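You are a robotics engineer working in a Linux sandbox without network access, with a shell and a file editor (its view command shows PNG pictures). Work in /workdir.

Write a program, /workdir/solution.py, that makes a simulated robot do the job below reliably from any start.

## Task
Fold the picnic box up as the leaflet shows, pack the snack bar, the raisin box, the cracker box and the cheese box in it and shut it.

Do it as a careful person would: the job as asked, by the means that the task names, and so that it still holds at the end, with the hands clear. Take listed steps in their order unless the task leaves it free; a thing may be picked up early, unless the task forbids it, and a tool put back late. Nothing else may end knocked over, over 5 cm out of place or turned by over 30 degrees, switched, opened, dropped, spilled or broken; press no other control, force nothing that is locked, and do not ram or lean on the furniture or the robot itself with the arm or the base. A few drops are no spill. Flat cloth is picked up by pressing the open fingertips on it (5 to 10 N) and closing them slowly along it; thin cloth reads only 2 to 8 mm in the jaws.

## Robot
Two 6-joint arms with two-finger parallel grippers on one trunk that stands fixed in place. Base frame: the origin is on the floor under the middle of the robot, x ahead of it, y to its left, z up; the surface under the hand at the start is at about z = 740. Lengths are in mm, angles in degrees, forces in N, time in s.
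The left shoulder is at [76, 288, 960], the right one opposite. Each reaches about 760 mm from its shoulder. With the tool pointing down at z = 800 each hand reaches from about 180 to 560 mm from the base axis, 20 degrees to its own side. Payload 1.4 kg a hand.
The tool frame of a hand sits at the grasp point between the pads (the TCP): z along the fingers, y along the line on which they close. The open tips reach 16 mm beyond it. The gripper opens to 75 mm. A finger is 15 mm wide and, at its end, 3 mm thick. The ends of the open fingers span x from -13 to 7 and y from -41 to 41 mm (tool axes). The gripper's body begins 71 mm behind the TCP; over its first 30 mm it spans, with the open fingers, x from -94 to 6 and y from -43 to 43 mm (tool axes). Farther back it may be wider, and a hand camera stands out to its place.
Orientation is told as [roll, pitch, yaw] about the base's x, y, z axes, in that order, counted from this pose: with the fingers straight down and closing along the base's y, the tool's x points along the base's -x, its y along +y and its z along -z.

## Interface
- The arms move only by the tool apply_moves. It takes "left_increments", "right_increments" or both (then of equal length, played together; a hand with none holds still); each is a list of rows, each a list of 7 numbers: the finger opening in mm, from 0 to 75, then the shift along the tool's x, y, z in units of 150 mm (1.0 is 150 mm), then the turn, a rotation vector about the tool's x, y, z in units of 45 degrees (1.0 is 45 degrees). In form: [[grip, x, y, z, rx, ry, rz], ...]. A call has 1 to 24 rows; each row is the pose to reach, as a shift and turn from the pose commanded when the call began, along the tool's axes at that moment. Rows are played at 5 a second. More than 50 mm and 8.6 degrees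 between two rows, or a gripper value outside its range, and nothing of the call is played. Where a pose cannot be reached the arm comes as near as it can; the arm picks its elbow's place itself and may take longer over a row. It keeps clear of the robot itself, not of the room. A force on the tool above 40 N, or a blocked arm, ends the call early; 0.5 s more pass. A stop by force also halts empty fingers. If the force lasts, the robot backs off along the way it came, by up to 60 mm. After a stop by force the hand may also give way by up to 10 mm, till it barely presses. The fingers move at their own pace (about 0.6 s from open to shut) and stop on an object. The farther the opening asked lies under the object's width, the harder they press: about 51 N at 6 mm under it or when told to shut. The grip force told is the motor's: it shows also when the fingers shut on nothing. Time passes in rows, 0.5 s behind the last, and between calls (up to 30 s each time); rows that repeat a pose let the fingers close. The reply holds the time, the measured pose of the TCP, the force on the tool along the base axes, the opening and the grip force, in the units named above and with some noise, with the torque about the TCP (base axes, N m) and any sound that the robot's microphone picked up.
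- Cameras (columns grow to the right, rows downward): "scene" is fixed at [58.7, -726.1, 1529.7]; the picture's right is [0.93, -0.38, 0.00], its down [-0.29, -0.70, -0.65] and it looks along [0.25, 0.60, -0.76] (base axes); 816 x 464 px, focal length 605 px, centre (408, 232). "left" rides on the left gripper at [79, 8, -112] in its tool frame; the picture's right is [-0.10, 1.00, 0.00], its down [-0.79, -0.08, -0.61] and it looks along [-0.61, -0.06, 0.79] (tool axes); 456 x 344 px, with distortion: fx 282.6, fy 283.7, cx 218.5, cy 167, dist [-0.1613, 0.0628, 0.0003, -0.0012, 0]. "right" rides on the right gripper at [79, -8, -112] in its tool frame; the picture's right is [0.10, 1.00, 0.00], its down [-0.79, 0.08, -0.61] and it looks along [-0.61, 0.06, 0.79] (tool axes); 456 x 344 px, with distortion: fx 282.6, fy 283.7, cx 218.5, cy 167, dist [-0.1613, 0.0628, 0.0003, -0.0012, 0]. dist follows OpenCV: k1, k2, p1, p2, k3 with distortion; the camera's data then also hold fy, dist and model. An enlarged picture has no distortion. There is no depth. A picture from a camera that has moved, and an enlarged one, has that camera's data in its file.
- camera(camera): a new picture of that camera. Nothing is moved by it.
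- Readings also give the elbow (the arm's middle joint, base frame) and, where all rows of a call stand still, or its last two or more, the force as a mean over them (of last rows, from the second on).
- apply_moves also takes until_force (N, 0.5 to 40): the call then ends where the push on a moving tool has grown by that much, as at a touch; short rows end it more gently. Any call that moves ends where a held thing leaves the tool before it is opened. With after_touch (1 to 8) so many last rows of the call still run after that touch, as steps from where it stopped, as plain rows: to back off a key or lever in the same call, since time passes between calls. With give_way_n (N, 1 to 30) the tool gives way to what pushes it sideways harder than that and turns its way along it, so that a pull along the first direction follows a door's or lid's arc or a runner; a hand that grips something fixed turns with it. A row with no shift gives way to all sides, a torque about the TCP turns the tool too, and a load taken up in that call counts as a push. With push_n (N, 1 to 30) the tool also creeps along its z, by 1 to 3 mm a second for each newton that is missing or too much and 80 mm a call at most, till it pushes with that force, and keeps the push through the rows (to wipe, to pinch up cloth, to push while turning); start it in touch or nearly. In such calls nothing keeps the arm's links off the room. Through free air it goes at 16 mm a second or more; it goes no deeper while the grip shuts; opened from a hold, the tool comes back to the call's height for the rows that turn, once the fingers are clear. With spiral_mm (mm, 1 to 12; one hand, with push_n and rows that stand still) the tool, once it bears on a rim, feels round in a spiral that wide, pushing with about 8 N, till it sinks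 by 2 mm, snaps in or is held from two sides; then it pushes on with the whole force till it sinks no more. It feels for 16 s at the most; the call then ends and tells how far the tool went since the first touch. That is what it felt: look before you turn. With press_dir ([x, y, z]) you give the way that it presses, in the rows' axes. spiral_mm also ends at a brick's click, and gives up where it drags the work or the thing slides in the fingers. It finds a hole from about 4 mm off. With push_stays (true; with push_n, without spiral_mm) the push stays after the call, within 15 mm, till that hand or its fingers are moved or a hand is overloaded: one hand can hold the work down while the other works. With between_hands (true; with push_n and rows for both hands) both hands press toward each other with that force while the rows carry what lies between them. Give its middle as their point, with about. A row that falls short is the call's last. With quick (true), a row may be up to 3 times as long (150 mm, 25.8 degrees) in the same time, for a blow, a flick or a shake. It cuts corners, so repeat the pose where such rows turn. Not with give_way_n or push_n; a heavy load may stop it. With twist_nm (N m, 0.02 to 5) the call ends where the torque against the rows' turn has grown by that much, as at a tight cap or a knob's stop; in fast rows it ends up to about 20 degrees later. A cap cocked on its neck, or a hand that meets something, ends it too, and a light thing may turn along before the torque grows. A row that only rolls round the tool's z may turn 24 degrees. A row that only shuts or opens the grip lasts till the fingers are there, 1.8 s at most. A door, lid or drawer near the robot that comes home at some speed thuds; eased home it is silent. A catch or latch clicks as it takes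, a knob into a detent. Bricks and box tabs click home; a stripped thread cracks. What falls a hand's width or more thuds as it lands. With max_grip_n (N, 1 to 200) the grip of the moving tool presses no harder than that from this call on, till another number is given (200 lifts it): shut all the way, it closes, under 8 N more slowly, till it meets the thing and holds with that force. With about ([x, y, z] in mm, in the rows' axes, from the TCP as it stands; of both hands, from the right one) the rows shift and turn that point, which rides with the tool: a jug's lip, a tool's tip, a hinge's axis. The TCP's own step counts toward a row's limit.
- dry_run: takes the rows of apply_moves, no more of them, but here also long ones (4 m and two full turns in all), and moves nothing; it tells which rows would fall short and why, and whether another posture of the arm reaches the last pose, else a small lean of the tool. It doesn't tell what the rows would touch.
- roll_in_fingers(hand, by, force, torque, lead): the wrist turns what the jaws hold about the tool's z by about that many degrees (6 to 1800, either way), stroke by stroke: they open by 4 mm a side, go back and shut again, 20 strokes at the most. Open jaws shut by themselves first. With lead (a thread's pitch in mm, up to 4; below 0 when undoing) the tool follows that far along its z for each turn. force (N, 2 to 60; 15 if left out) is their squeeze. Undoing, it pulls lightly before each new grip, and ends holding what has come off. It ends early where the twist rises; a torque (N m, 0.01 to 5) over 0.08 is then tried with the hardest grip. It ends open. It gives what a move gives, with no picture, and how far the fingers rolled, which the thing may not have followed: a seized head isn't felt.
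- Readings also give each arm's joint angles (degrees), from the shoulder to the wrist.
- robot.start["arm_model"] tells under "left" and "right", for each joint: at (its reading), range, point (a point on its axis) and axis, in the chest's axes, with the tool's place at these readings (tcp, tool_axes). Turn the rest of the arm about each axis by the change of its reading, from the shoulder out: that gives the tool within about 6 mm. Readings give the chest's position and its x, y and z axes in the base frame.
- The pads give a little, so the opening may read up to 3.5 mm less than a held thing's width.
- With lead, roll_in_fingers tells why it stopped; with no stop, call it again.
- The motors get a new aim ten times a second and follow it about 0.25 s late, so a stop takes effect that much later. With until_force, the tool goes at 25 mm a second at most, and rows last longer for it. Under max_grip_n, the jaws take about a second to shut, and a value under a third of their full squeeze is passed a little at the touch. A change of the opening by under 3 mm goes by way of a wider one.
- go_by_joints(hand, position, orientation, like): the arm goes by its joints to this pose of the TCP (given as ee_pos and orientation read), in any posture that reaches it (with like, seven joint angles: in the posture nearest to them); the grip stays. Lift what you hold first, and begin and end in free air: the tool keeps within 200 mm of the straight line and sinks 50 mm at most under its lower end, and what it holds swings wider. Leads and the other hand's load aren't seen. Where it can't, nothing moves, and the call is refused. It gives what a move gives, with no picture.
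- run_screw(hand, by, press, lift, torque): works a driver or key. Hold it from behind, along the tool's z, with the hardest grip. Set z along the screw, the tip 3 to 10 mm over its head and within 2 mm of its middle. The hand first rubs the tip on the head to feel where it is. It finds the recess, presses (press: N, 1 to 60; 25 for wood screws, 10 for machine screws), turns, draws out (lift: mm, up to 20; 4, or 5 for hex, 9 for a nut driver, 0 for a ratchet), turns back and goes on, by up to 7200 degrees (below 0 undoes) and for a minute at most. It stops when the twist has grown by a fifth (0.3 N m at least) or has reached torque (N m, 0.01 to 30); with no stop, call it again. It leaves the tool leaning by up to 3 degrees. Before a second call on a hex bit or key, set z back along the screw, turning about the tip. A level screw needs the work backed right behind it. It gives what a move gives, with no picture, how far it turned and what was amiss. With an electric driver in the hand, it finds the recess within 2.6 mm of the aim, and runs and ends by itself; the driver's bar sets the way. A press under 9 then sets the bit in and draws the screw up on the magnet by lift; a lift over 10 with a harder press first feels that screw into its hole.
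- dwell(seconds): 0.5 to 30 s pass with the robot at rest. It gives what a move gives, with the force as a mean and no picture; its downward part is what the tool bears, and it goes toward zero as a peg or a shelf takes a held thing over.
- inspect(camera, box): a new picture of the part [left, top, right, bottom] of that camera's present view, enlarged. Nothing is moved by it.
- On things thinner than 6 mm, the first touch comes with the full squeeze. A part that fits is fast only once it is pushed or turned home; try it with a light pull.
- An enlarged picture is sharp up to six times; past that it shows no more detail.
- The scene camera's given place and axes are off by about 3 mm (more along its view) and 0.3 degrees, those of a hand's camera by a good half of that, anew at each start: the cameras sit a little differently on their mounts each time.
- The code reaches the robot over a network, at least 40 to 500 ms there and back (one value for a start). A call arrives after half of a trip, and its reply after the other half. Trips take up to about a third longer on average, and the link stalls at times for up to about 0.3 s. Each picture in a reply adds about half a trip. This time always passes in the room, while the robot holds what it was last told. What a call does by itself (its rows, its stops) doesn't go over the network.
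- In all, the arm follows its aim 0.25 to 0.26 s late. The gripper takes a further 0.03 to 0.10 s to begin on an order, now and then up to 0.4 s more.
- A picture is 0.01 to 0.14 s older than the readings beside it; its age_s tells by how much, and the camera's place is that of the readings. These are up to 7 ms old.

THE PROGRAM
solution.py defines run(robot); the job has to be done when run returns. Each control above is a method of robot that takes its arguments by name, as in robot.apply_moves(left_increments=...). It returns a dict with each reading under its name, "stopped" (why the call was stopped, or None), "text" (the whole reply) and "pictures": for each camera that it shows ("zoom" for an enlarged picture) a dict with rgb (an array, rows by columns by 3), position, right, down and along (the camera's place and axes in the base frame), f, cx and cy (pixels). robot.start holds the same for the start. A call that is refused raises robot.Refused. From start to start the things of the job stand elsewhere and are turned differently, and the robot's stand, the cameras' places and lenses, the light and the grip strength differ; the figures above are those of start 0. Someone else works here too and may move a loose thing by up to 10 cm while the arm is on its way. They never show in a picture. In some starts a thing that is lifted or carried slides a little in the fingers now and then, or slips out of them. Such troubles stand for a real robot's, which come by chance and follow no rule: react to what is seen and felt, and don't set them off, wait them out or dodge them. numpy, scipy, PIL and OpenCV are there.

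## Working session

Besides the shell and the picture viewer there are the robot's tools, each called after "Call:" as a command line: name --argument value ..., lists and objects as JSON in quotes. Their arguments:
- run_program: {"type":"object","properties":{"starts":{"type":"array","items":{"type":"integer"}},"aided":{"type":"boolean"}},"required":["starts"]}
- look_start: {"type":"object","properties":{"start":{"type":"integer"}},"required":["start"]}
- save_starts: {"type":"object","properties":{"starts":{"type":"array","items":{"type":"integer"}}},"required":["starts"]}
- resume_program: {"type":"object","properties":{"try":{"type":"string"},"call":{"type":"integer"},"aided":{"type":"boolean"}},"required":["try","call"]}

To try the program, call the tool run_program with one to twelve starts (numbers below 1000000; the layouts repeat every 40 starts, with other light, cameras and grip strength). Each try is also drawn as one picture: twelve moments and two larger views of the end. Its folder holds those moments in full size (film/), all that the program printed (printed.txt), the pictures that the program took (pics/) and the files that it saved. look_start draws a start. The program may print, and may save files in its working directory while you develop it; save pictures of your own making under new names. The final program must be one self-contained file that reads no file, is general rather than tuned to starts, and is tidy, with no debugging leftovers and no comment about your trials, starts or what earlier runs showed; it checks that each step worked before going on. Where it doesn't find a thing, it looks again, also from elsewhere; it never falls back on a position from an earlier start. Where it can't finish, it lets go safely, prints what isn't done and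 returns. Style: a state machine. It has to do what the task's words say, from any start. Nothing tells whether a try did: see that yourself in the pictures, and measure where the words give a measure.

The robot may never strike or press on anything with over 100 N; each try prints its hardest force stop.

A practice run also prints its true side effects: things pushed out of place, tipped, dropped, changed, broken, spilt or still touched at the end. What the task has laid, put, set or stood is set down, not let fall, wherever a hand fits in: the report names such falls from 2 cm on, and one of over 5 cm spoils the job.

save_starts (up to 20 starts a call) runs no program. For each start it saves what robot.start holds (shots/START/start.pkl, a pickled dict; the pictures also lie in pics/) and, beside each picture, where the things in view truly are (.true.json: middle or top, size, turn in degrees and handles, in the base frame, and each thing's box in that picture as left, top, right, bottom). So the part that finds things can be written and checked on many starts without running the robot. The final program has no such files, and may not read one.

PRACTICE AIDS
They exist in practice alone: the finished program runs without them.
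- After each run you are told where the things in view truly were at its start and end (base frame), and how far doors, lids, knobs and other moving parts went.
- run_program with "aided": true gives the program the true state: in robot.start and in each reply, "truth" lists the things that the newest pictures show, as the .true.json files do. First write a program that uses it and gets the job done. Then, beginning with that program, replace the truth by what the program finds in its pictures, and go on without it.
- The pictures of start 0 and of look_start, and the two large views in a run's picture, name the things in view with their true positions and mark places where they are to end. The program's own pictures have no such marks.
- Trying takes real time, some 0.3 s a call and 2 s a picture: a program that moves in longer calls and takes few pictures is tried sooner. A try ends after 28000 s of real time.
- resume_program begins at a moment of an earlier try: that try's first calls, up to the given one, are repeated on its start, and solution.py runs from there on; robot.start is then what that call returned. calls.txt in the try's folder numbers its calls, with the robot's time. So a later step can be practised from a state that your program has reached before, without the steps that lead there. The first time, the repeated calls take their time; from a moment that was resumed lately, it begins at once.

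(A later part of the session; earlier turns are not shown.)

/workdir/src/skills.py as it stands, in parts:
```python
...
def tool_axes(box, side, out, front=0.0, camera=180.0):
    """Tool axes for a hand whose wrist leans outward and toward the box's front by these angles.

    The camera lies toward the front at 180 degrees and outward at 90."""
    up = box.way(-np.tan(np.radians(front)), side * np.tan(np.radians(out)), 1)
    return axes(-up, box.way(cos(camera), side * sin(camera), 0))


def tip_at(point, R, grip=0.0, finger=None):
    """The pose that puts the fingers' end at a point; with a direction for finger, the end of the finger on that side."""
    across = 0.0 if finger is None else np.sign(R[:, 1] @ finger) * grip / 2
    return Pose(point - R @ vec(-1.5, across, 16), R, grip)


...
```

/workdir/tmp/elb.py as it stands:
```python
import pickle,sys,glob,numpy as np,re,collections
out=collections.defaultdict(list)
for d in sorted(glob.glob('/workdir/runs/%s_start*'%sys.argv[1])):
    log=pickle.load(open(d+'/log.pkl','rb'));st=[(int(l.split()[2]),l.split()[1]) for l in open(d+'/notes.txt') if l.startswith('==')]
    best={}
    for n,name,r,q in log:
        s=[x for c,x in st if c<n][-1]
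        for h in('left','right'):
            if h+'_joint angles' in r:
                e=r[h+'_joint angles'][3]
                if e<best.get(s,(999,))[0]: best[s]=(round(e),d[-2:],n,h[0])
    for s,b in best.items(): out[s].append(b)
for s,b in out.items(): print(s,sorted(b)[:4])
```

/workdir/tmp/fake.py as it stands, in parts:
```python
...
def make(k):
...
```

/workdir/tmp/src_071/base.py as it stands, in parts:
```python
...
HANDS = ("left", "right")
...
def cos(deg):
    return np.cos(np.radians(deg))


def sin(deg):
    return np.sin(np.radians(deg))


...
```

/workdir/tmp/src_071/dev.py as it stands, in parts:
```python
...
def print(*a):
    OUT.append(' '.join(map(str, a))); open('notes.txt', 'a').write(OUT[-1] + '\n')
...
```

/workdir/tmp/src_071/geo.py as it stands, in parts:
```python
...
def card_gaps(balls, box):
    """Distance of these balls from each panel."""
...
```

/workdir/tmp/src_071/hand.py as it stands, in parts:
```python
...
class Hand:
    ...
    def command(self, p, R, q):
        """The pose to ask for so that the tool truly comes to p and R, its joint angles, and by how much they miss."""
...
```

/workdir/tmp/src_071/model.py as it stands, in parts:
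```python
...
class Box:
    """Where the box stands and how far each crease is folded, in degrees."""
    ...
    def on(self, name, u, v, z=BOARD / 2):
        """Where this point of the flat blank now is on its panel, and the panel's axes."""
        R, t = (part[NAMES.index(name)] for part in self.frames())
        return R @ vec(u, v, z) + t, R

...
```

```bash
cd /workdir; cat > tmp/e21.py <<'EOF'
exec(open('/workdir/tmp/fake.py').read().split("if __name__")[0])
def pts(grip=0):
    P=[(x,y,z,0) for x in np.linspace(-94,6,11) for y in (-45,45) for z in (-66,-85)]
    P+=[(x,s*(y+grip/2),z,0) for s in(-1,1) for x0,y,z in ((-21,4,0),(-41,10,-20),(-60,17,-40),(-98,25,-58)) for x in np.linspace(x0,5,5)]
    return np.array(P,float)
def stop_pose(J,h,radius,lean,clear=0,v=0):
    point,face=J.box.on('back',66.5+radius,v,0);R=tool_axes(J.box,h.side,*lean)
    corners=np.array([(x,y,0) for x in (5.5,-5.5) for y in (-2.5,2.5)])@R.T
    return tip_at(point-corners[(corners@face[:,2]).argmax()]-clear*face[:,2],R)
if __name__=='__main__':
  J=make(36);h=J.hands[0];J.snacks={}
  for lean in ((45,-14,90),(45,-20,90),(45,-26,90),(35,-14,90),(35,-20,90),(25,-14,90),(55,-20,90),(55,-28,90),(62,-28,90),(45,-14,70),(45,-14,110),(45,-8,110),(45,-14,125)):
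    out=[]
    for radius in (46,52):
      for x in (395,415,440):
        J.box=Box(x,0,0,{'back':91,'lid':31,'tuck':51,'left wing':90,'right wing':90,'front':88,**{s+n:90 for s in HANDS for n in (' outer',' top',' inner',' front ear',' back ear')}})
        p=stop_pose(J,h,radius,lean);P=pts();P[:,:3]=P[:,:3]@p.R.T+p.p
        point,face=J.box.on('lid',129.5,0,0);d=-(P[:,:3]-point)@face[:,2];d=d[(P[:,2]>806)&(np.abs(P[:,1])<100)]
        q,miss=h.command(p.p,p.R,h.arm.q0)[2:];p2=stop_pose(J,h,radius,lean,15);q2=h.command(p2.p,p2.R,h.arm.q0)[2]
        if x==395: out.append('| r%d lid %d:'%(radius,d.min()))
        out.append('e%d/%d m%d l%d'%(q[2],q2[2],miss,np.minimum(q-h.arm.lo,h.arm.hi-q)[[0,1,3,4,5]].min()))
    print(lean,*out)
EOF
python3 tmp/e21.py; python3 tmp/elb.py 071 | tail -5
```

```text
(45, -14, 90) | r46 lid 2: e66/59 m0 l41 e56/46 m0 l35 e38/13 m0 l25 | r52 lid 4: e66/58 m0 l40 e55/46 m0 l34 e37/13 m0 l24
(45, -20, 90) | r46 lid 5: e53/42 m0 l28 e38/13 m0 l20 e12/5 m2 l9 | r52 lid 5: e52/42 m0 l28 e37/13 m0 l19 e10/7 m3 l8
(45, -26, 90) | r46 lid 7: e31/13 m0 l12 e10/5 m3 l3 e4/30 m20 l2 | r52 lid 6: e31/13 m0 l11 e9/7 m4 l2 e24/29 m21 l12
(35, -14, 90) | r46 lid 4: e53/43 m0 l28 e38/13 m0 l20 e13/27 m2 l9 | r52 lid 2: e52/42 m0 l27 e38/13 m0 l19 e10/24 m3 l7
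(35, -20, 90) | r46 lid 5: e32/13 m0 l12 e9/24 m3 l2 e30/26 m18 l17 | r52 lid 3: e31/13 m0 l10 e8/24 m4 l1 e29/26 m19 l16
(25, -14, 90) | r46 lid 4: e32/13 m0 l12 e10/28 m3 l3 e26/24 m20 l13 | r52 lid 3: e31/13 m0 l11 e8/27 m4 l1 e25/24 m20 l12
(55, -20, 90) | r46 lid 2: e67/59 m0 l30 e57/47 m0 l30 e38/13 m0 l27 | r52 lid 4: e67/59 m0 l30 e56/46 m0 l30 e38/13 m0 l26
(55, -28, 90) | r46 lid 5: e49/36 m0 l26 e30/13 m0 l15 e4/4 m9 l5 | r52 lid 5: e49/36 m0 l25 e30/13 m0 l14 e4/4 m10 l4
(62, -28, 90) | r46 lid 2: e62/53 m0 l23 e50/37 m0 l23 e22/13 m0 l17 | r52 lid 5: e62/53 m0 l23 e50/37 m0 l23 e22/13 m0 l16
(45, -14, 70) | r46 lid -4: e76/70 m0 l32 e68/60 m0 l31 e55/45 m0 l29 | r52 lid -1: e76/70 m0 l32 e67/60 m0 l31 e54/44 m0 l29
(45, -14, 110) | r46 lid 5: e58/49 m0 l37 e45/31 m0 l30 e13/24 m0 l13 | r52 lid 5: e58/48 m0 l36 e45/30 m0 l29 e13/24 m0 l13
(45, -8, 110) | r46 lid 3: e69/62 m0 l42 e59/51 m0 l42 e43/28 m0 l33 | r52 lid 4: e69/62 m0 l42 e59/50 m0 l41 e43/27 m0 l32
(45, -14, 125) | r46 lid 7: e54/44 m0 l35 e40/17 m0 l27 e13/24 m2 l15 | r52 lid 6: e54/44 m0 l34 e39/13 m0 l26 e13/24 m2 l15
left_wing [(34, '66', 352, 'l'), (35, '63', 308, 'l'), (36, '76', 354, 'l'), (41, '72', 323, 'r')]
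tuck_flap [(39, '66', 365, 'r'), (44, '78', 327, 'r'), (51, '72', 330, 'r'), (55, '75', 344, 'r')]
lower_lid [(40, '66', 376, 'r'), (48, '78', 338, 'r'), (54, '63', 332, 'r'), (54, '72', 341, 'r')]
shut_lid [(19, '66', 384, 'l'), (20, '76', 401, 'l'), (21, '63', 340, 'l'), (31, '67', 354, 'l')]
recover [(16, '76', 66, 'l'), (72, '67', 468, 'l'), (90, '75', 83, 'l'), (99, '66', 270, 'l')]
```

```bash
cd /workdir; cat > tmp/lid.py <<'EOF'
import sys,glob,re,numpy as np
for f in sorted(sum([glob.glob('/workdir/runs/%s_start*/notes.txt'%r) for r in sys.argv[1:]],[])):
    rows=[];res=''
    for l in open(f):
        m=re.match(r'\d+ tuck (\d) \[(.*?)\] \[(.*?)\] ([\d.]+) tip \[(.*?)\].*\| (-?\d+) (-?\d+) (-?\d+)(.*)',l)
        g=lambda k,s:int((re.search(r'\b'+k+r'(-?\d+)',s) or [0,0])[1])
        if m:
            if m[1]=='0' and rows: print(head,*rows,res);rows=[]
            head=f.split('/')[3].replace('_start','_');li,tu=g('li',m[9]),g('tu',m[9])
            a=np.radians(91+li);tip=np.array([66.5,64.5])+129.5*np.array([np.cos(a),np.sin(a)])+57.4*np.array([np.cos(a+np.radians(tu)),np.sin(a+np.radians(tu))])
            if m[1]=='0': rows.append('dx%+.0f'%(float(m[4])-int(m[6])))
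            if int(m[1])>=3: rows.append('%d/%d(%d,%d)'%(li,tu,*tip))
            if m[1]=='7': rows.append('dx%+.0f ex%s'%(float(m[4])-int(m[6]),m[3].replace(' ','')))
        if ' shut tip' in l: res='tu%d'%g('tu',l)
    if rows: print(head,*rows,res)
EOF
python3 tmp/lid.py 069 070 071 | grep -v "tu[0-4]$\|tu[1-4][0-9]$" ; python3 tmp/lid.py 071 | grep "_67\|_76" | sed -n '1p;5p'
```

```text
069_44 dx-6 57/89(-74,84) 60/99(-66,73) 62/104(-61,67) 67/110(-55,55) 72/105(-59,44) dx-7 ex0.6,1.5,2.0 tu89
069_46 dx+2 58/88(-75,83) 62/101(-64,68) 65/104(-61,60) 69/108(-57,51) 74/103(-60,40) dx+0 ex1.2,0.7,1.3 tu89
069_47 dx+2 57/89(-74,84) 60/97(-68,74) 63/104(-61,65) 68/107(-58,53) 73/104(-59,42) dx+1 ex2.0,1.1,-0.2 tu89
069_48 dx+5 56/90(-73,86) 60/101(-64,72) 62/110(-55,66) 67/111(-54,55) 72/106(-58,44) dx+4 ex1.5,1.0,-0.1 tu89
069_51 dx+3 58/88(-75,83) 63/93(-72,68) 65/104(-61,60) 69/107(-58,51) 74/101(-62,40) dx+1 ex2.8,0.5,-1.1 tu87
069_52 dx-5 57/88(-75,85) 60/99(-66,73) 63/105(-60,64) 67/108(-57,55) 72/103(-61,45) dx-5 ex0.5,-0.1,1.5 tu89
069_56 dx-1 57/89(-74,84) 62/94(-71,70) 63/105(-60,64) 68/108(-57,53) 74/102(-61,40) dx-3 ex2.5,0.6,-0.6 tu89
069_58 dx+1 56/89(-74,87) 60/97(-68,74) 62/109(-56,66) 67/110(-55,55) 72/104(-60,45) dx+1 ex2.1,-0.4,-1.3 tu89
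070_60 dx+4 58/91(-73,81) 61/96(-69,72) 62/108(-57,66) 68/109(-56,53) 73/103(-60,42) dx+3 ex1.8,1.4,-0.1 tu89
070_68 dx+5 57/86(-77,86) 60/98(-67,73) 62/107(-58,66) 67/110(-55,55) 73/104(-59,42) dx+3 ex1.9,1.1,0.5 tu89
070_69 dx-2 56/90(-73,86) 60/96(-69,74) 62/105(-60,67) 67/110(-55,55) 73/105(-58,42) dx-3 ex0.6,0.7,1.2 tu89
070_70 dx+3 56/92(-71,85) 59/102(-63,74) 61/109(-56,68) 67/112(-53,55) 72/107(-57,44) dx+2 ex1.5,1.0,-0.3 tu89
070_71 dx+3 57/88(-75,85) 60/100(-65,73) 62/110(-55,66) 67/112(-53,55) 72/106(-58,44) dx+2 ex0.8,0.6,1.2 tu89
070_72 dx-1 57/90(-73,84) 61/107(-58,68) 64/108(-57,62) 70/108(-56,49) 74/105(-58,40) dx-2 ex0.9,1.3,1.4 tu89
070_73 dx-2 55/89(-73,89) 60/97(-68,74) 61/108(-57,68) 67/110(-55,55) 73/105(-58,42) dx-4 ex1.1,-0.1,0.6 tu89
071_62 dx-1 57/90(-73,84) 60/101(-64,72) 62/108(-57,66) 67/110(-55,55) 73/106(-57,42) dx-2 ex0.9,1.1,1.9 tu89
071_63 dx-2 58/89(-74,82) 61/98(-67,71) 64/105(-60,62) 68/109(-56,53) 74/105(-58,40) dx-5 ex-1.3,0.7,1.7 tu89
071_66 dx+2 56/89(-74,87) 60/99(-66,73) 62/104(-61,67) 68/108(-57,53) 72/106(-58,44) dx+0 ex-0.7,0.4,2.5 tu89
071_67 dx+3 72/17(-114,102) 78/17(-117,83) 80/17(-118,76) 84/17(-118,63) 88/9(-119,58) dx+4 ex-2.6,1.2,-2.7 tu-2
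071_72 dx-2 58/90(-74,81) 60/100(-65,73) 63/107(-58,64) 68/109(-56,53) 74/105(-58,40) dx-3 ex1.1,0.9,0.5 tu89
071_73 dx-2 57/87(-76,86) 60/97(-68,74) 62/105(-60,67) 68/107(-58,53) 72/102(-62,45) dx-4 ex1.5,0.6,0.7 tu89
071_74 dx-5 57/90(-73,84) 60/99(-66,73) 63/108(-57,64) 68/109(-56,53) 74/104(-59,40) dx-6 ex2.1,0.6,-0.8 tu89
071_75 dx+2 57/88(-75,85) 61/95(-70,72) 64/108(-57,62) 70/109(-55,49) 74/104(-59,40) dx-0 ex-0.7,0.7,1.5 tu89
071_77 dx+2 58/92(-72,80) 61/102(-63,70) 62/110(-55,66) 68/114(-51,53) 74/109(-54,40) dx-0 ex-1.7,0.2,4.0 tu89
071_78 dx+4 56/91(-72,86) 60/100(-65,73) 63/108(-57,64) 68/109(-56,53) 72/104(-60,45) dx+3 ex1.5,0.7,0.5 tu89
071_79 dx+4 55/90(-72,89) 59/98(-67,76) 61/108(-57,68) 66/109(-56,57) 71/104(-60,47) dx+2 ex0.5,1.5,1.6 tu89
071_67 dx-5 59/75(-86,88) 63/81(-82,74) 66/88(-76,63) 71/88(-76,50) 75/84(-78,41) dx-6 ex2.8,1.8,-0.2 tu2
071_76 dx-15 61/80(-83,80) 68/87(-77,58) 70/91(-73,52) 73/92(-71,44) 77/88(-74,35) dx-22 ex4.0,1.9,4.0 tu27
```

```bash
cd /workdir; cat > tmp/e22.py <<'EOF'
exec(open('/workdir/tmp/e21.py').read().split("if __name__=='__main__':\n  J")[0])
J=make(36);h=J.hands[0];J.snacks={}
def body(): return np.array([(x,y,z,0) for x in np.linspace(-94,6,21) for y in (-45,45) for z in (-66,-85)]+[(x,s*y,z,0) for s in(-1,1) for x0,y,z in ((-60,17,-40),(-98,25,-58)) for x in np.linspace(x0,5,5)],float)
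for lean in ((45,-14,90),(45,-20,90),(35,-14,90),(30,-8,90),(20,-4,90),(45,-14,70),(45,-20,70),(35,-20,70),(25,-14,70),(25,-20,60),(15,-14,60),(45,-26,55),(30,-26,45),(15,-20,45),(45,-14,110),(70,-28,90),(70,-40,75)):
    out=[]
    for radius in (46,55):
      for x in (395,415,435):
        J.box=Box(x,0,0,{'back':91,'lid':32,'tuck':51,'left wing':90,'right wing':90,'front':88,**{s+n:90 for s in HANDS for n in (' outer',' top',' inner',' front ear',' back ear')}})
        p=stop_pose(J,h,radius,lean);P=body();P[:,:3]=P[:,:3]@p.R.T+p.p
        c=np.array([card_gaps(x[None],J.box).min() for x in P]) if x==395 else c
        point,face=J.box.on('lid',129.5,0,0);d=-(P[:,:3]-point)@face[:,2];d[(P[:,2]<806)|(np.abs(P[:,1])>100)]=99;i=d.argmin()
        q,miss=h.command(p.p,p.R,h.arm.q0)[2:];p2=stop_pose(J,h,radius,lean,15);q2=h.command(p2.p,p2.R,h.arm.q0)[2]
        if x==395: out.append('| r%d lid %d v%d:'%(radius,d[i],P[i,1]))
        out.append('e%d/%d m%d l%d'%(q[2],q2[2],miss,np.minimum(q-h.arm.lo,h.arm.hi-q)[[0,1,3,4,5]].min()))
    print(lean,*out)
EOF
python3 tmp/e22.py
```

```text
(45, -14, 90) | r46 lid 3 v58: e66/59 m0 l41 e56/46 m0 l35 e42/25 m0 l27 | r55 lid 8 v58: e66/58 m0 l40 e55/45 m0 l34 e41/23 m0 l26
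(45, -20, 90) | r46 lid 11 v57: e53/42 m0 l28 e38/13 m0 l20 e13/4 m1 l9 | r55 lid 16 v57: e52/41 m0 l27 e37/13 m0 l19 e13/5 m1 l8
(35, -14, 90) | r46 lid 10 v47: e53/43 m0 l28 e38/13 m0 l20 e13/4 m1 l8 | r55 lid 15 v47: e52/41 m0 l26 e37/13 m0 l18 e13/4 m1 l7
(30, -8, 90) | r46 lid 4 v42: e60/51 m0 l34 e48/37 m0 l28 e32/13 m0 l19 | r55 lid 9 v42: e59/51 m0 l32 e47/36 m0 l26 e30/13 m0 l17
(20, -4, 90) | r46 lid 2 v29: e54/45 m0 l29 e42/27 m0 l23 e15/22 m0 l9 | r55 lid 7 v29: e53/44 m0 l27 e41/24 m0 l21 e13/24 m0 l7
(45, -14, 70) | r46 lid -3 v79: e76/70 m0 l32 e68/60 m0 l31 e58/48 m0 l30 | r55 lid 1 v79: e76/69 m0 l32 e67/60 m0 l31 e57/48 m0 l30
(45, -20, 70) | r46 lid 2 v79: e65/58 m0 l32 e55/45 m0 l29 e40/19 m0 l21 | r55 lid 7 v79: e65/57 m0 l32 e54/44 m0 l27 e40/15 m0 l19
(35, -20, 70) | r46 lid 12 v69: e50/38 m0 l20 e33/13 m0 l12 e15/24 m2 l4 | r55 lid 17 v69: e49/37 m0 l19 e32/13 m0 l10 e18/4 m4 l5
(25, -14, 70) | r46 lid 13 v59: e49/38 m0 l20 e33/13 m0 l12 e15/6 m2 l5 | r55 lid 18 v59: e48/36 m0 l19 e31/13 m0 l10 e19/5 m4 l6
(25, -20, 60) | r46 lid 16 v-12: e34/17 m0 l7 e15/24 m2 l0 e29/9 m10 l10 | r55 lid 21 v-12: e32/18 m0 l5 e17/24 m2 l0 e4/8 m9 l0
(15, -14, 60) | r46 lid 3 v-30: e32/16 m0 l7 e14/7 m2 l0 e5/4 m12 l0 | r55 lid 7 v-30: e30/17 m0 l5 e15/6 m2 l0 e4/4 m10 l0
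(45, -26, 55) | r46 lid 8 v36: e59/50 m0 l9 e47/34 m0 l8 e27/13 m0 l6 | r55 lid 13 v36: e59/50 m0 l9 e46/33 m0 l8 e25/13 m0 l5
(30, -26, 45) | r46 lid 11 v20: e32/23 m0 l3 e21/15 m2 l0 e13/29 m7 l0 | r55 lid 16 v20: e31/24 m0 l1 e22/17 m3 l0 e15/28 m7 l0
(15, -20, 45) | r46 lid 4 v-7: e25/20 m2 l0 e18/24 m6 l0 e4/7 m11 l0 | r55 lid 9 v-7: e26/21 m2 l0 e19/14 m6 l0 e10/5 m17 l0
(45, -14, 110) | r46 lid 13 v35: e58/49 m0 l37 e45/31 m0 l30 e22/19 m0 l17 | r55 lid 18 v35: e58/48 m0 l36 e45/30 m0 l28 e20/20 m0 l15
(70, -28, 90) | r46 lid -4 v76: e76/69 m0 l16 e67/59 m0 l16 e55/45 m0 l16 | r55 lid 0 v76: e76/69 m0 l16 e67/59 m0 l16 e55/45 m0 l16
(70, -40, 75) | r46 lid -8 v85: e69/61 m0 l15 e58/47 m0 l15 e43/23 m0 l15 | r55 lid -3 v85: e69/61 m0 l15 e58/47 m0 l15 e43/23 m0 l15
```

```bash
cd /workdir; for f in runs/0{69,70,71}_start*/notes.txt; do grep -A1 " shut tip" $f | grep measure | tail -1| sed 's/.*est [^{]*//; s/ |.*//; s/ //g'; done | tr '\n' ' '; echo; python3 tmp/e14.py 2>&1 | tail -1; cat tmp/e14.py; grep -n "== \|Trying" runs/071_start67/notes.txt | tail -14 | cut -c1-100; grep -n "reach" runs/071_start67/notes.txt | cut -c1-160
```

```text
{'li':86,'tu':90}mis0.0 {'li':86,'tu':90}mis0.0 {'li':86,'tu':90}mis0.0 {'li':86,'tu':85}mis0.0 {'li':86,'tu':85}mis0.003 {'li':83,'tu':92}mis0.0 {'li':86,'tu':90}mis0.0 {'li':86,'tu':90}mis0.0 {'li':86,'tu':90}mis0.0 {'li':148,'tu':90}mis0.037 {'li':86,'tu':90}mis0.0 {'li':86,'tu':87}mis0.0 {'li':86,'tu':90}mis0.0 {'li':86,'tu':88}mis0.0 {'li':39,'tu':90}mis0.591 {'li':86,'tu':90}mis0.0 {'li':87,'tu':90}mis0.0 {'li':87,'tu':90}mis0.0 {'li':87,'tu':86}mis0.0 {'li':57,'tu':18}mis0.0 {'li':86,'tu':89}mis0.0 {'li':86,'tu':83}mis0.0 {'li':87,'tu':90}mis0.0 {'li':87,'tu':89}mis0.0 {'li':57,'tu':42}mis0.0 {'li':87,'tu':83}mis0.0 {'li':86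,'tu':80}mis0.0 {'li':86,'tu':85}mis0.0 
IndexError: list index out of range
exec(open('/workdir/tmp/fake.py').read().split("if __name__")[0])
Fake.centre=lambda s:None
F={'back':88,'front':87}
for sd in('left','right'): F.update({sd+n:90 for n in(' outer',' top',' inner',' front ear',' back ear')})
for pose in eval(sys.argv[1]):
    J=make(36);J.box=Box(*pose,F);print(pose)
    J.snacks={n:Snack(n,x,y,a) for n,x,y,a in (('snack bar',500,460,15),('raisin box',385,460,15),('cheese box',500,-460,-15),('cracker box',385,-460,-15))}
    for s in J.snacks.values(): s.parked=True
    J.find_snacks=lambda:None
    find_snack=lambda views,n,box,near=None: near.put(near.x,near.y,near.yaw)
    J.travel({h:J.rest_pose(h) for h in J.hands})
    go(J,sys.argv[2])
171:== shut_lid 382 t 761.1
185:Trying to shut the lid: it does not stay shut.
186:== recover 400 t 812.1
188:== shut_lid 409 t 825.6
202:Trying to shut the lid: it does not stay shut.
203:== recover 427 t 870.5
205:== shut_lid 436 t 883.9
219:Trying to shut the lid: it does not stay shut.
220:== recover 454 t 933.0
222:== shut_lid 463 t 948.4
225:Trying to shut the lid: a move was cut short, out of reach.
226:== recover 464 t 968.2
228:== shut_lid 473 t 982.5
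231:Trying to shut the lid: a move was cut short, out of reach.
225:Trying to shut the lid: a move was cut short, out of reach.
231:Trying to shut the lid: a move was cut short, out of reach.
```

```bash
cd /workdir; wc -l src/*.py; cat src/job.py
```

```text
    95 src/base.py
    98 src/dev.py
    26 src/e1.py
     9 src/exp.py
    52 src/exp0.py
    50 src/geo.py
   145 src/hand.py
   254 src/job.py
   122 src/model.py
   187 src/rig.py
   750 src/skills.py
   149 src/snack.py
   233 src/view.py
  2170 total


State = namedtuple("State", "aim folds guesses", defaults=[(), ()])
HINGE = ((0,), (45,), (85,))
ROLLED = ((0, 0, 0), (45, 0, 0), (52, 39, 68), (90, 90, 90))
STATES = {
    "survey": State("find the blank"),
    "clear_table": State("move the snacks out of the way"),
    "back_wall": State("fold up the back wall", ("back", "left back ear", "right back ear"), HINGE),
    "front_wall": State("fold up the front wall", ("front", "left front ear", "right front ear", "back"), HINGE),
    "left_ears": State("fold in the left ears", ("left front ear", "left back ear", "front", "left wing")),
    "right_ears": State("fold in the right ears", ("right front ear", "right back ear", "front", "right wing")),
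    "right_side": State("roll over the right side wall", ("right outer", "right top", "right inner", "front", "right wing"), ROLLED),
    "left_side": State("roll over the left side wall", ("left outer", "left top", "left inner", "left wing"), ROLLED),
    "pack": State("pack the snacks", ("lid",)),
    "right_wing": State("fold in the lid's right wing", ("lid", "right wing", "tuck")),
    "left_wing": State("fold in the lid's left wing", ("lid", "left wing", "tuck")),
    "tuck_flap": State("fold the tuck flap", ("lid", "tuck")),
    "lower_lid": State("lower the lid", ("lid", "tuck"), HINGE),
    "shut_lid": State("shut the lid", ("lid", "tuck"), HINGE),
}


class Job(Folding):
    """The state machine. Each state is a method that checks its work and returns the name of the next state.

    After a setback the hands let go, the state's folds are looked at anew, and the state goes on from what it finds."""

    PATIENCE, PATIENCE_IN_ALL = 5, 25
    setbacks = 0

    def run(self, state="survey"):
        in_all = 0
        while state != "done":
            try:
                if self.setbacks:
                    self.recover(state)
                state = getattr(self, state)()
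                self.setbacks = 0
            except Trouble as trouble:
                self.setbacks, in_all = self.setbacks + 1, in_all + 1
                self.note("trouble")
                print("Trying to %s: %s." % (STATES[state].aim, trouble))
                if self.setbacks > self.PATIENCE or in_all > self.PATIENCE_IN_ALL:
                    self.give_up(state)
                    return
        print("The box is folded, packed and shut.")

    def back_off(self):
        """Set down what is carried, let go of the card, and get both hands clear of the box."""
        if self.carried:
            self.put_back(self.worker)
        for hand in (self.worker, self.other(self.worker)):
            with suppress(Trouble):
                if self.rim and self.rim.hand is hand:
                    self.leave_rim()
                else:
                    self.set_grip(hand, min(75, self.opening(hand) + 24) if self.holds(hand) else hand.grip, max_grip_n=200)
                    clear = drawn_back(hand.pose(), 45)
                    self.move({hand: [clear, shifted(clear, 25 * EZ)]}, 12)
        self.travel({hand: self.rest_pose(hand) for hand in self.hands})

    def recover(self, state):
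        self.back_off()
        if state != "survey":
            self.locate(*STATES[state].folds, guesses=STATES[state].guesses, views=[self.look(None)])

    def give_up(self, state):
        with suppress(Trouble):
            self.back_off()
        states = list(STATES)
        print("Not done: %s." % "; ".join(STATES[name].aim for name in states[states.index(state):]))

    def survey(self):
        self.box = None
        self.travel({hand: self.rest_pose(hand, 75.0) for hand in self.hands})
        scene = self.look(None)
        self.box = fit_box([scene], search_box([scene], Box(360, 0, 0), 200, 42))[0]
        self.learn_errors()
        return "clear_table"

    def clear_table(self):
        """Move the next snack to the side of the table."""
        self.find_snacks()
        for snack in sorted(self.snacks.values(), key=lambda snack: snack.x):
            if np.abs(snack.balls()[:, 1]).min() < 425 and not snack.parked:
                self.park(snack)
                return "clear_table"
        self.locate()
        return "back_wall"

    def back_wall(self):
        if self.box.folds["back"] > 76:
            return "front_wall"
        self.worker = hand = self.hands[int(self.box.yaw < 0)]
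        helper, s, flat = self.other(hand), hand.side, self.box.folds["back"] < FLAT
        if flat:
            places = ((0, 140, 0), (45, 140, 0), (-30, 140, 10), (100, 135, 0), (-40, 120, 25), (170, 110, 0))
            self.slide((np.clip(self.box.x + 15, 300, 345), -40 * s, 18 * s), places, 18)
            self.pry(hand, 1, (0, 30, 60, 20, 0))
        self.pinch_ear(hand, 1)
        if flat:
            self.twist(hand, 1, ((40, 46, 0), (62, 30, 0)), push=3)
            self.let_go(helper)
        self.travel({helper: self.rest_pose(helper)})
        self.twist(hand, 1, ((84, 5, 13, 362, -47 * s, 17 * s), (96, -6, 13, 370, -50 * s, 16 * s), (120, -25, 0, 395, -62 * s, 20 * s),
                             (135, -32, 0, 410, -70 * s, 22 * s), (148, -38, 0)))
        self.thumb_back_wall(hand, helper)
        self.twist(hand, 1, ((110, -17, 2, 428, -25 * s, 22 * s), (90, -14, 6, 440, 0, 22 * s)))
        self.leave_ear(hand)
        self.box.folds[helper.name + " back ear"] = -15
        self.locate(*STATES["back_wall"].folds)
        require(self.box.folds["back"] > 76, "it does not stay up")
        return "front_wall"

    def front_wall(self):
        if self.box.folds["front"] > 62:
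            return "left_ears"
        self.worker = hand = self.hands[int(self.box.yaw > 0)]
        helper = self.other(hand)
        if self.box.folds["front"] < FLAT:
            self.slide((435, 0, -20 * hand.side), ((0, 140, 0), (-25, 140, 0), (-25, 140, 12), (-40, 140, 20)), 26)
        self.pry(hand, -1, (12, 60, 0, 30, 14))
        self.pinch_ear(hand, -1)
        self.twist(hand, -1, ((40, 36, 0), (90, -4, 0), (115, -17, 0), (130, -22, 0)), push=3)
        self.wait(4)
        self.twist(hand, -1, ((76, -6, 0),))
        self.let_go(helper)
        self.travel({helper: self.rest_pose(helper)})
        self.twist(hand, -1, ((76, -6, 3, *WORKPLACE),))
        self.leave_ear(hand)
        self.locate(*STATES["front_wall"].folds)
        require(self.box.folds["front"] > 62, "it does not stay up")
        return "left_ears"

    def fold_ears(self, hand):
        self.centre()
        self.worker, ears = hand, {end: wall_and_ear(hand, end)[1] for end in (-1, 1)}
        out = [end for end, ear in ears.items() if self.box.folds[ear] < EAR_IN or self.setbacks]
        for end in out:
            for stroke in EAR_STROKES[end]:
                self.sweep_ear(hand, end, *stroke)
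        if out:
            self.glance(hand, *ears.values())
            require(all(self.box.folds[ear] == EAR_IN for ear in ears.values()), "an ear does not stay in")

    def left_ears(self):
        self.fold_ears(self.hands[0])
        return "right_ears"

    def right_ears(self):
        self.fold_ears(self.hands[1])
        return "right_side"

    def fold_side(self, hand):
        self.centre()
        self.worker, outer, middle = hand, hand.name + " outer", 104.7 * hand.side
        if self.box.folds[outer] < 20:
            self.fold_ears(hand)
            self.scoop_side(hand)
        if self.box.folds[outer] < ROLLED_IN:
            if self.box.folds[self.other(hand).name + " outer"] < ROLLED_IN:
                self.nudge_back_wall(hand)
            self.glance(hand, outer)
            require(self.box.folds[outer] >= 20, "it does not come off the table")
            self.roll_wall(hand)
            middle = self.seat_tabs(hand)
        self.box.folds.update({hand.name + name: 90 for name in (" outer", " top", " inner", " front ear", " back ear")}, back=86)
        self.press_top(hand, middle)
        self.follow_rim()
        self.rim = self.rim._replace(rest=88)
        self.leave_rim()
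        self.locate(outer, "back")
        require(self.box.folds[outer] >= ROLLED_IN, "it springs open")
        self.box.folds[outer] = 90

    def right_side(self):
        self.fold_side(self.hands[1])
        return "left_side"

    def left_side(self):
        self.fold_side(self.hands[0])
        return "pack"

    def pack(self):
        """Set the next snack in the box: the bar along the front wall, the cartons in a row behind it."""
        self.centre(32 if any(snack.packed for snack in self.snacks.values()) else 18)
        self.find_snacks()
        loose = {name: snack for name, snack in self.snacks.items() if not (snack.packed or self.box.contains(snack))}
        first, second = sorted(("cheese box", "cracker box"), key=lambda name: loose[name].x if name in loose else 0)
        if "snack bar" in loose:
            self.stow(loose["snack bar"], -27, 0, 90, (8, 20))
            return "pack"
        for name, v in ((first, 0), (second, -52), ("raisin box", 52)):
            if name in loose:
                self.stow(loose[name], 24, v * (0.82 if loose[name].size[1] > 40 else 1), 0, (40,))
                return "pack"
        self.locate("back", "lid")
        return "right_wing"

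    def close_wing(self, hand):
        self.centre()
        self.worker, wing = hand, hand.name + " wing"
        if self.box.folds[wing] < WING_IN or not self.setbacks:
            self.fold_wing(hand)
            self.locate(wing, "lid")
            require(self.box.folds[wing] >= WING_IN, "it does not stay in")

    def right_wing(self):
        self.close_wing(self.hands[1])
        return "left_wing"

    def left_wing(self):
        self.close_wing(self.hands[0])
        return "tuck_flap"

    def tuck_flap(self):
        self.centre()
        helper, hand = self.hands
        self.worker = hand
        if self.box.folds["tuck"] < 38:
            self.take_tuck(hand, self.rest_pose(helper))
            self.move({hand: [self.tuck_pose(hand, -a / 25, a, down=5) for a in (*range(10, 91, 10), 95)]})
            self.wait(3)
            self.note("tuck creased")
            self.move({hand: [self.tuck_pose(hand, 0, a, down=3) for a in (80, 65)]})
            self.leave_tuck(hand, 52)
            self.locate("tuck", "lid")
            require(self.box.folds["tuck"] >= 38, "it does not stay folded")
        return "lower_lid"

    def lower_lid(self):
        helper, hand = self.hands
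        self.worker = hand
        if self.box.folds["lid"] < 22:
            self.travel({helper: self.rest_pose(helper)})
            self.crease_lid(hand)
            self.locate("lid", "tuck")
            require(self.box.folds["lid"] >= 22, "it springs back")
        return "shut_lid"

    def shut_lid(self):
        stop, hand = self.hands
        self.worker = hand
        if min(self.box.folds["lid"], self.box.folds["tuck"]) < 80:
            self.back_up(hand, stop)
            self.tuck_in(hand, stop)
            self.locate("lid", "tuck")
            require(min(self.box.folds["lid"], self.box.folds["tuck"]) >= 80, "it does not stay shut")
        return "done"


def run(robot):
    Job(robot).run()
```

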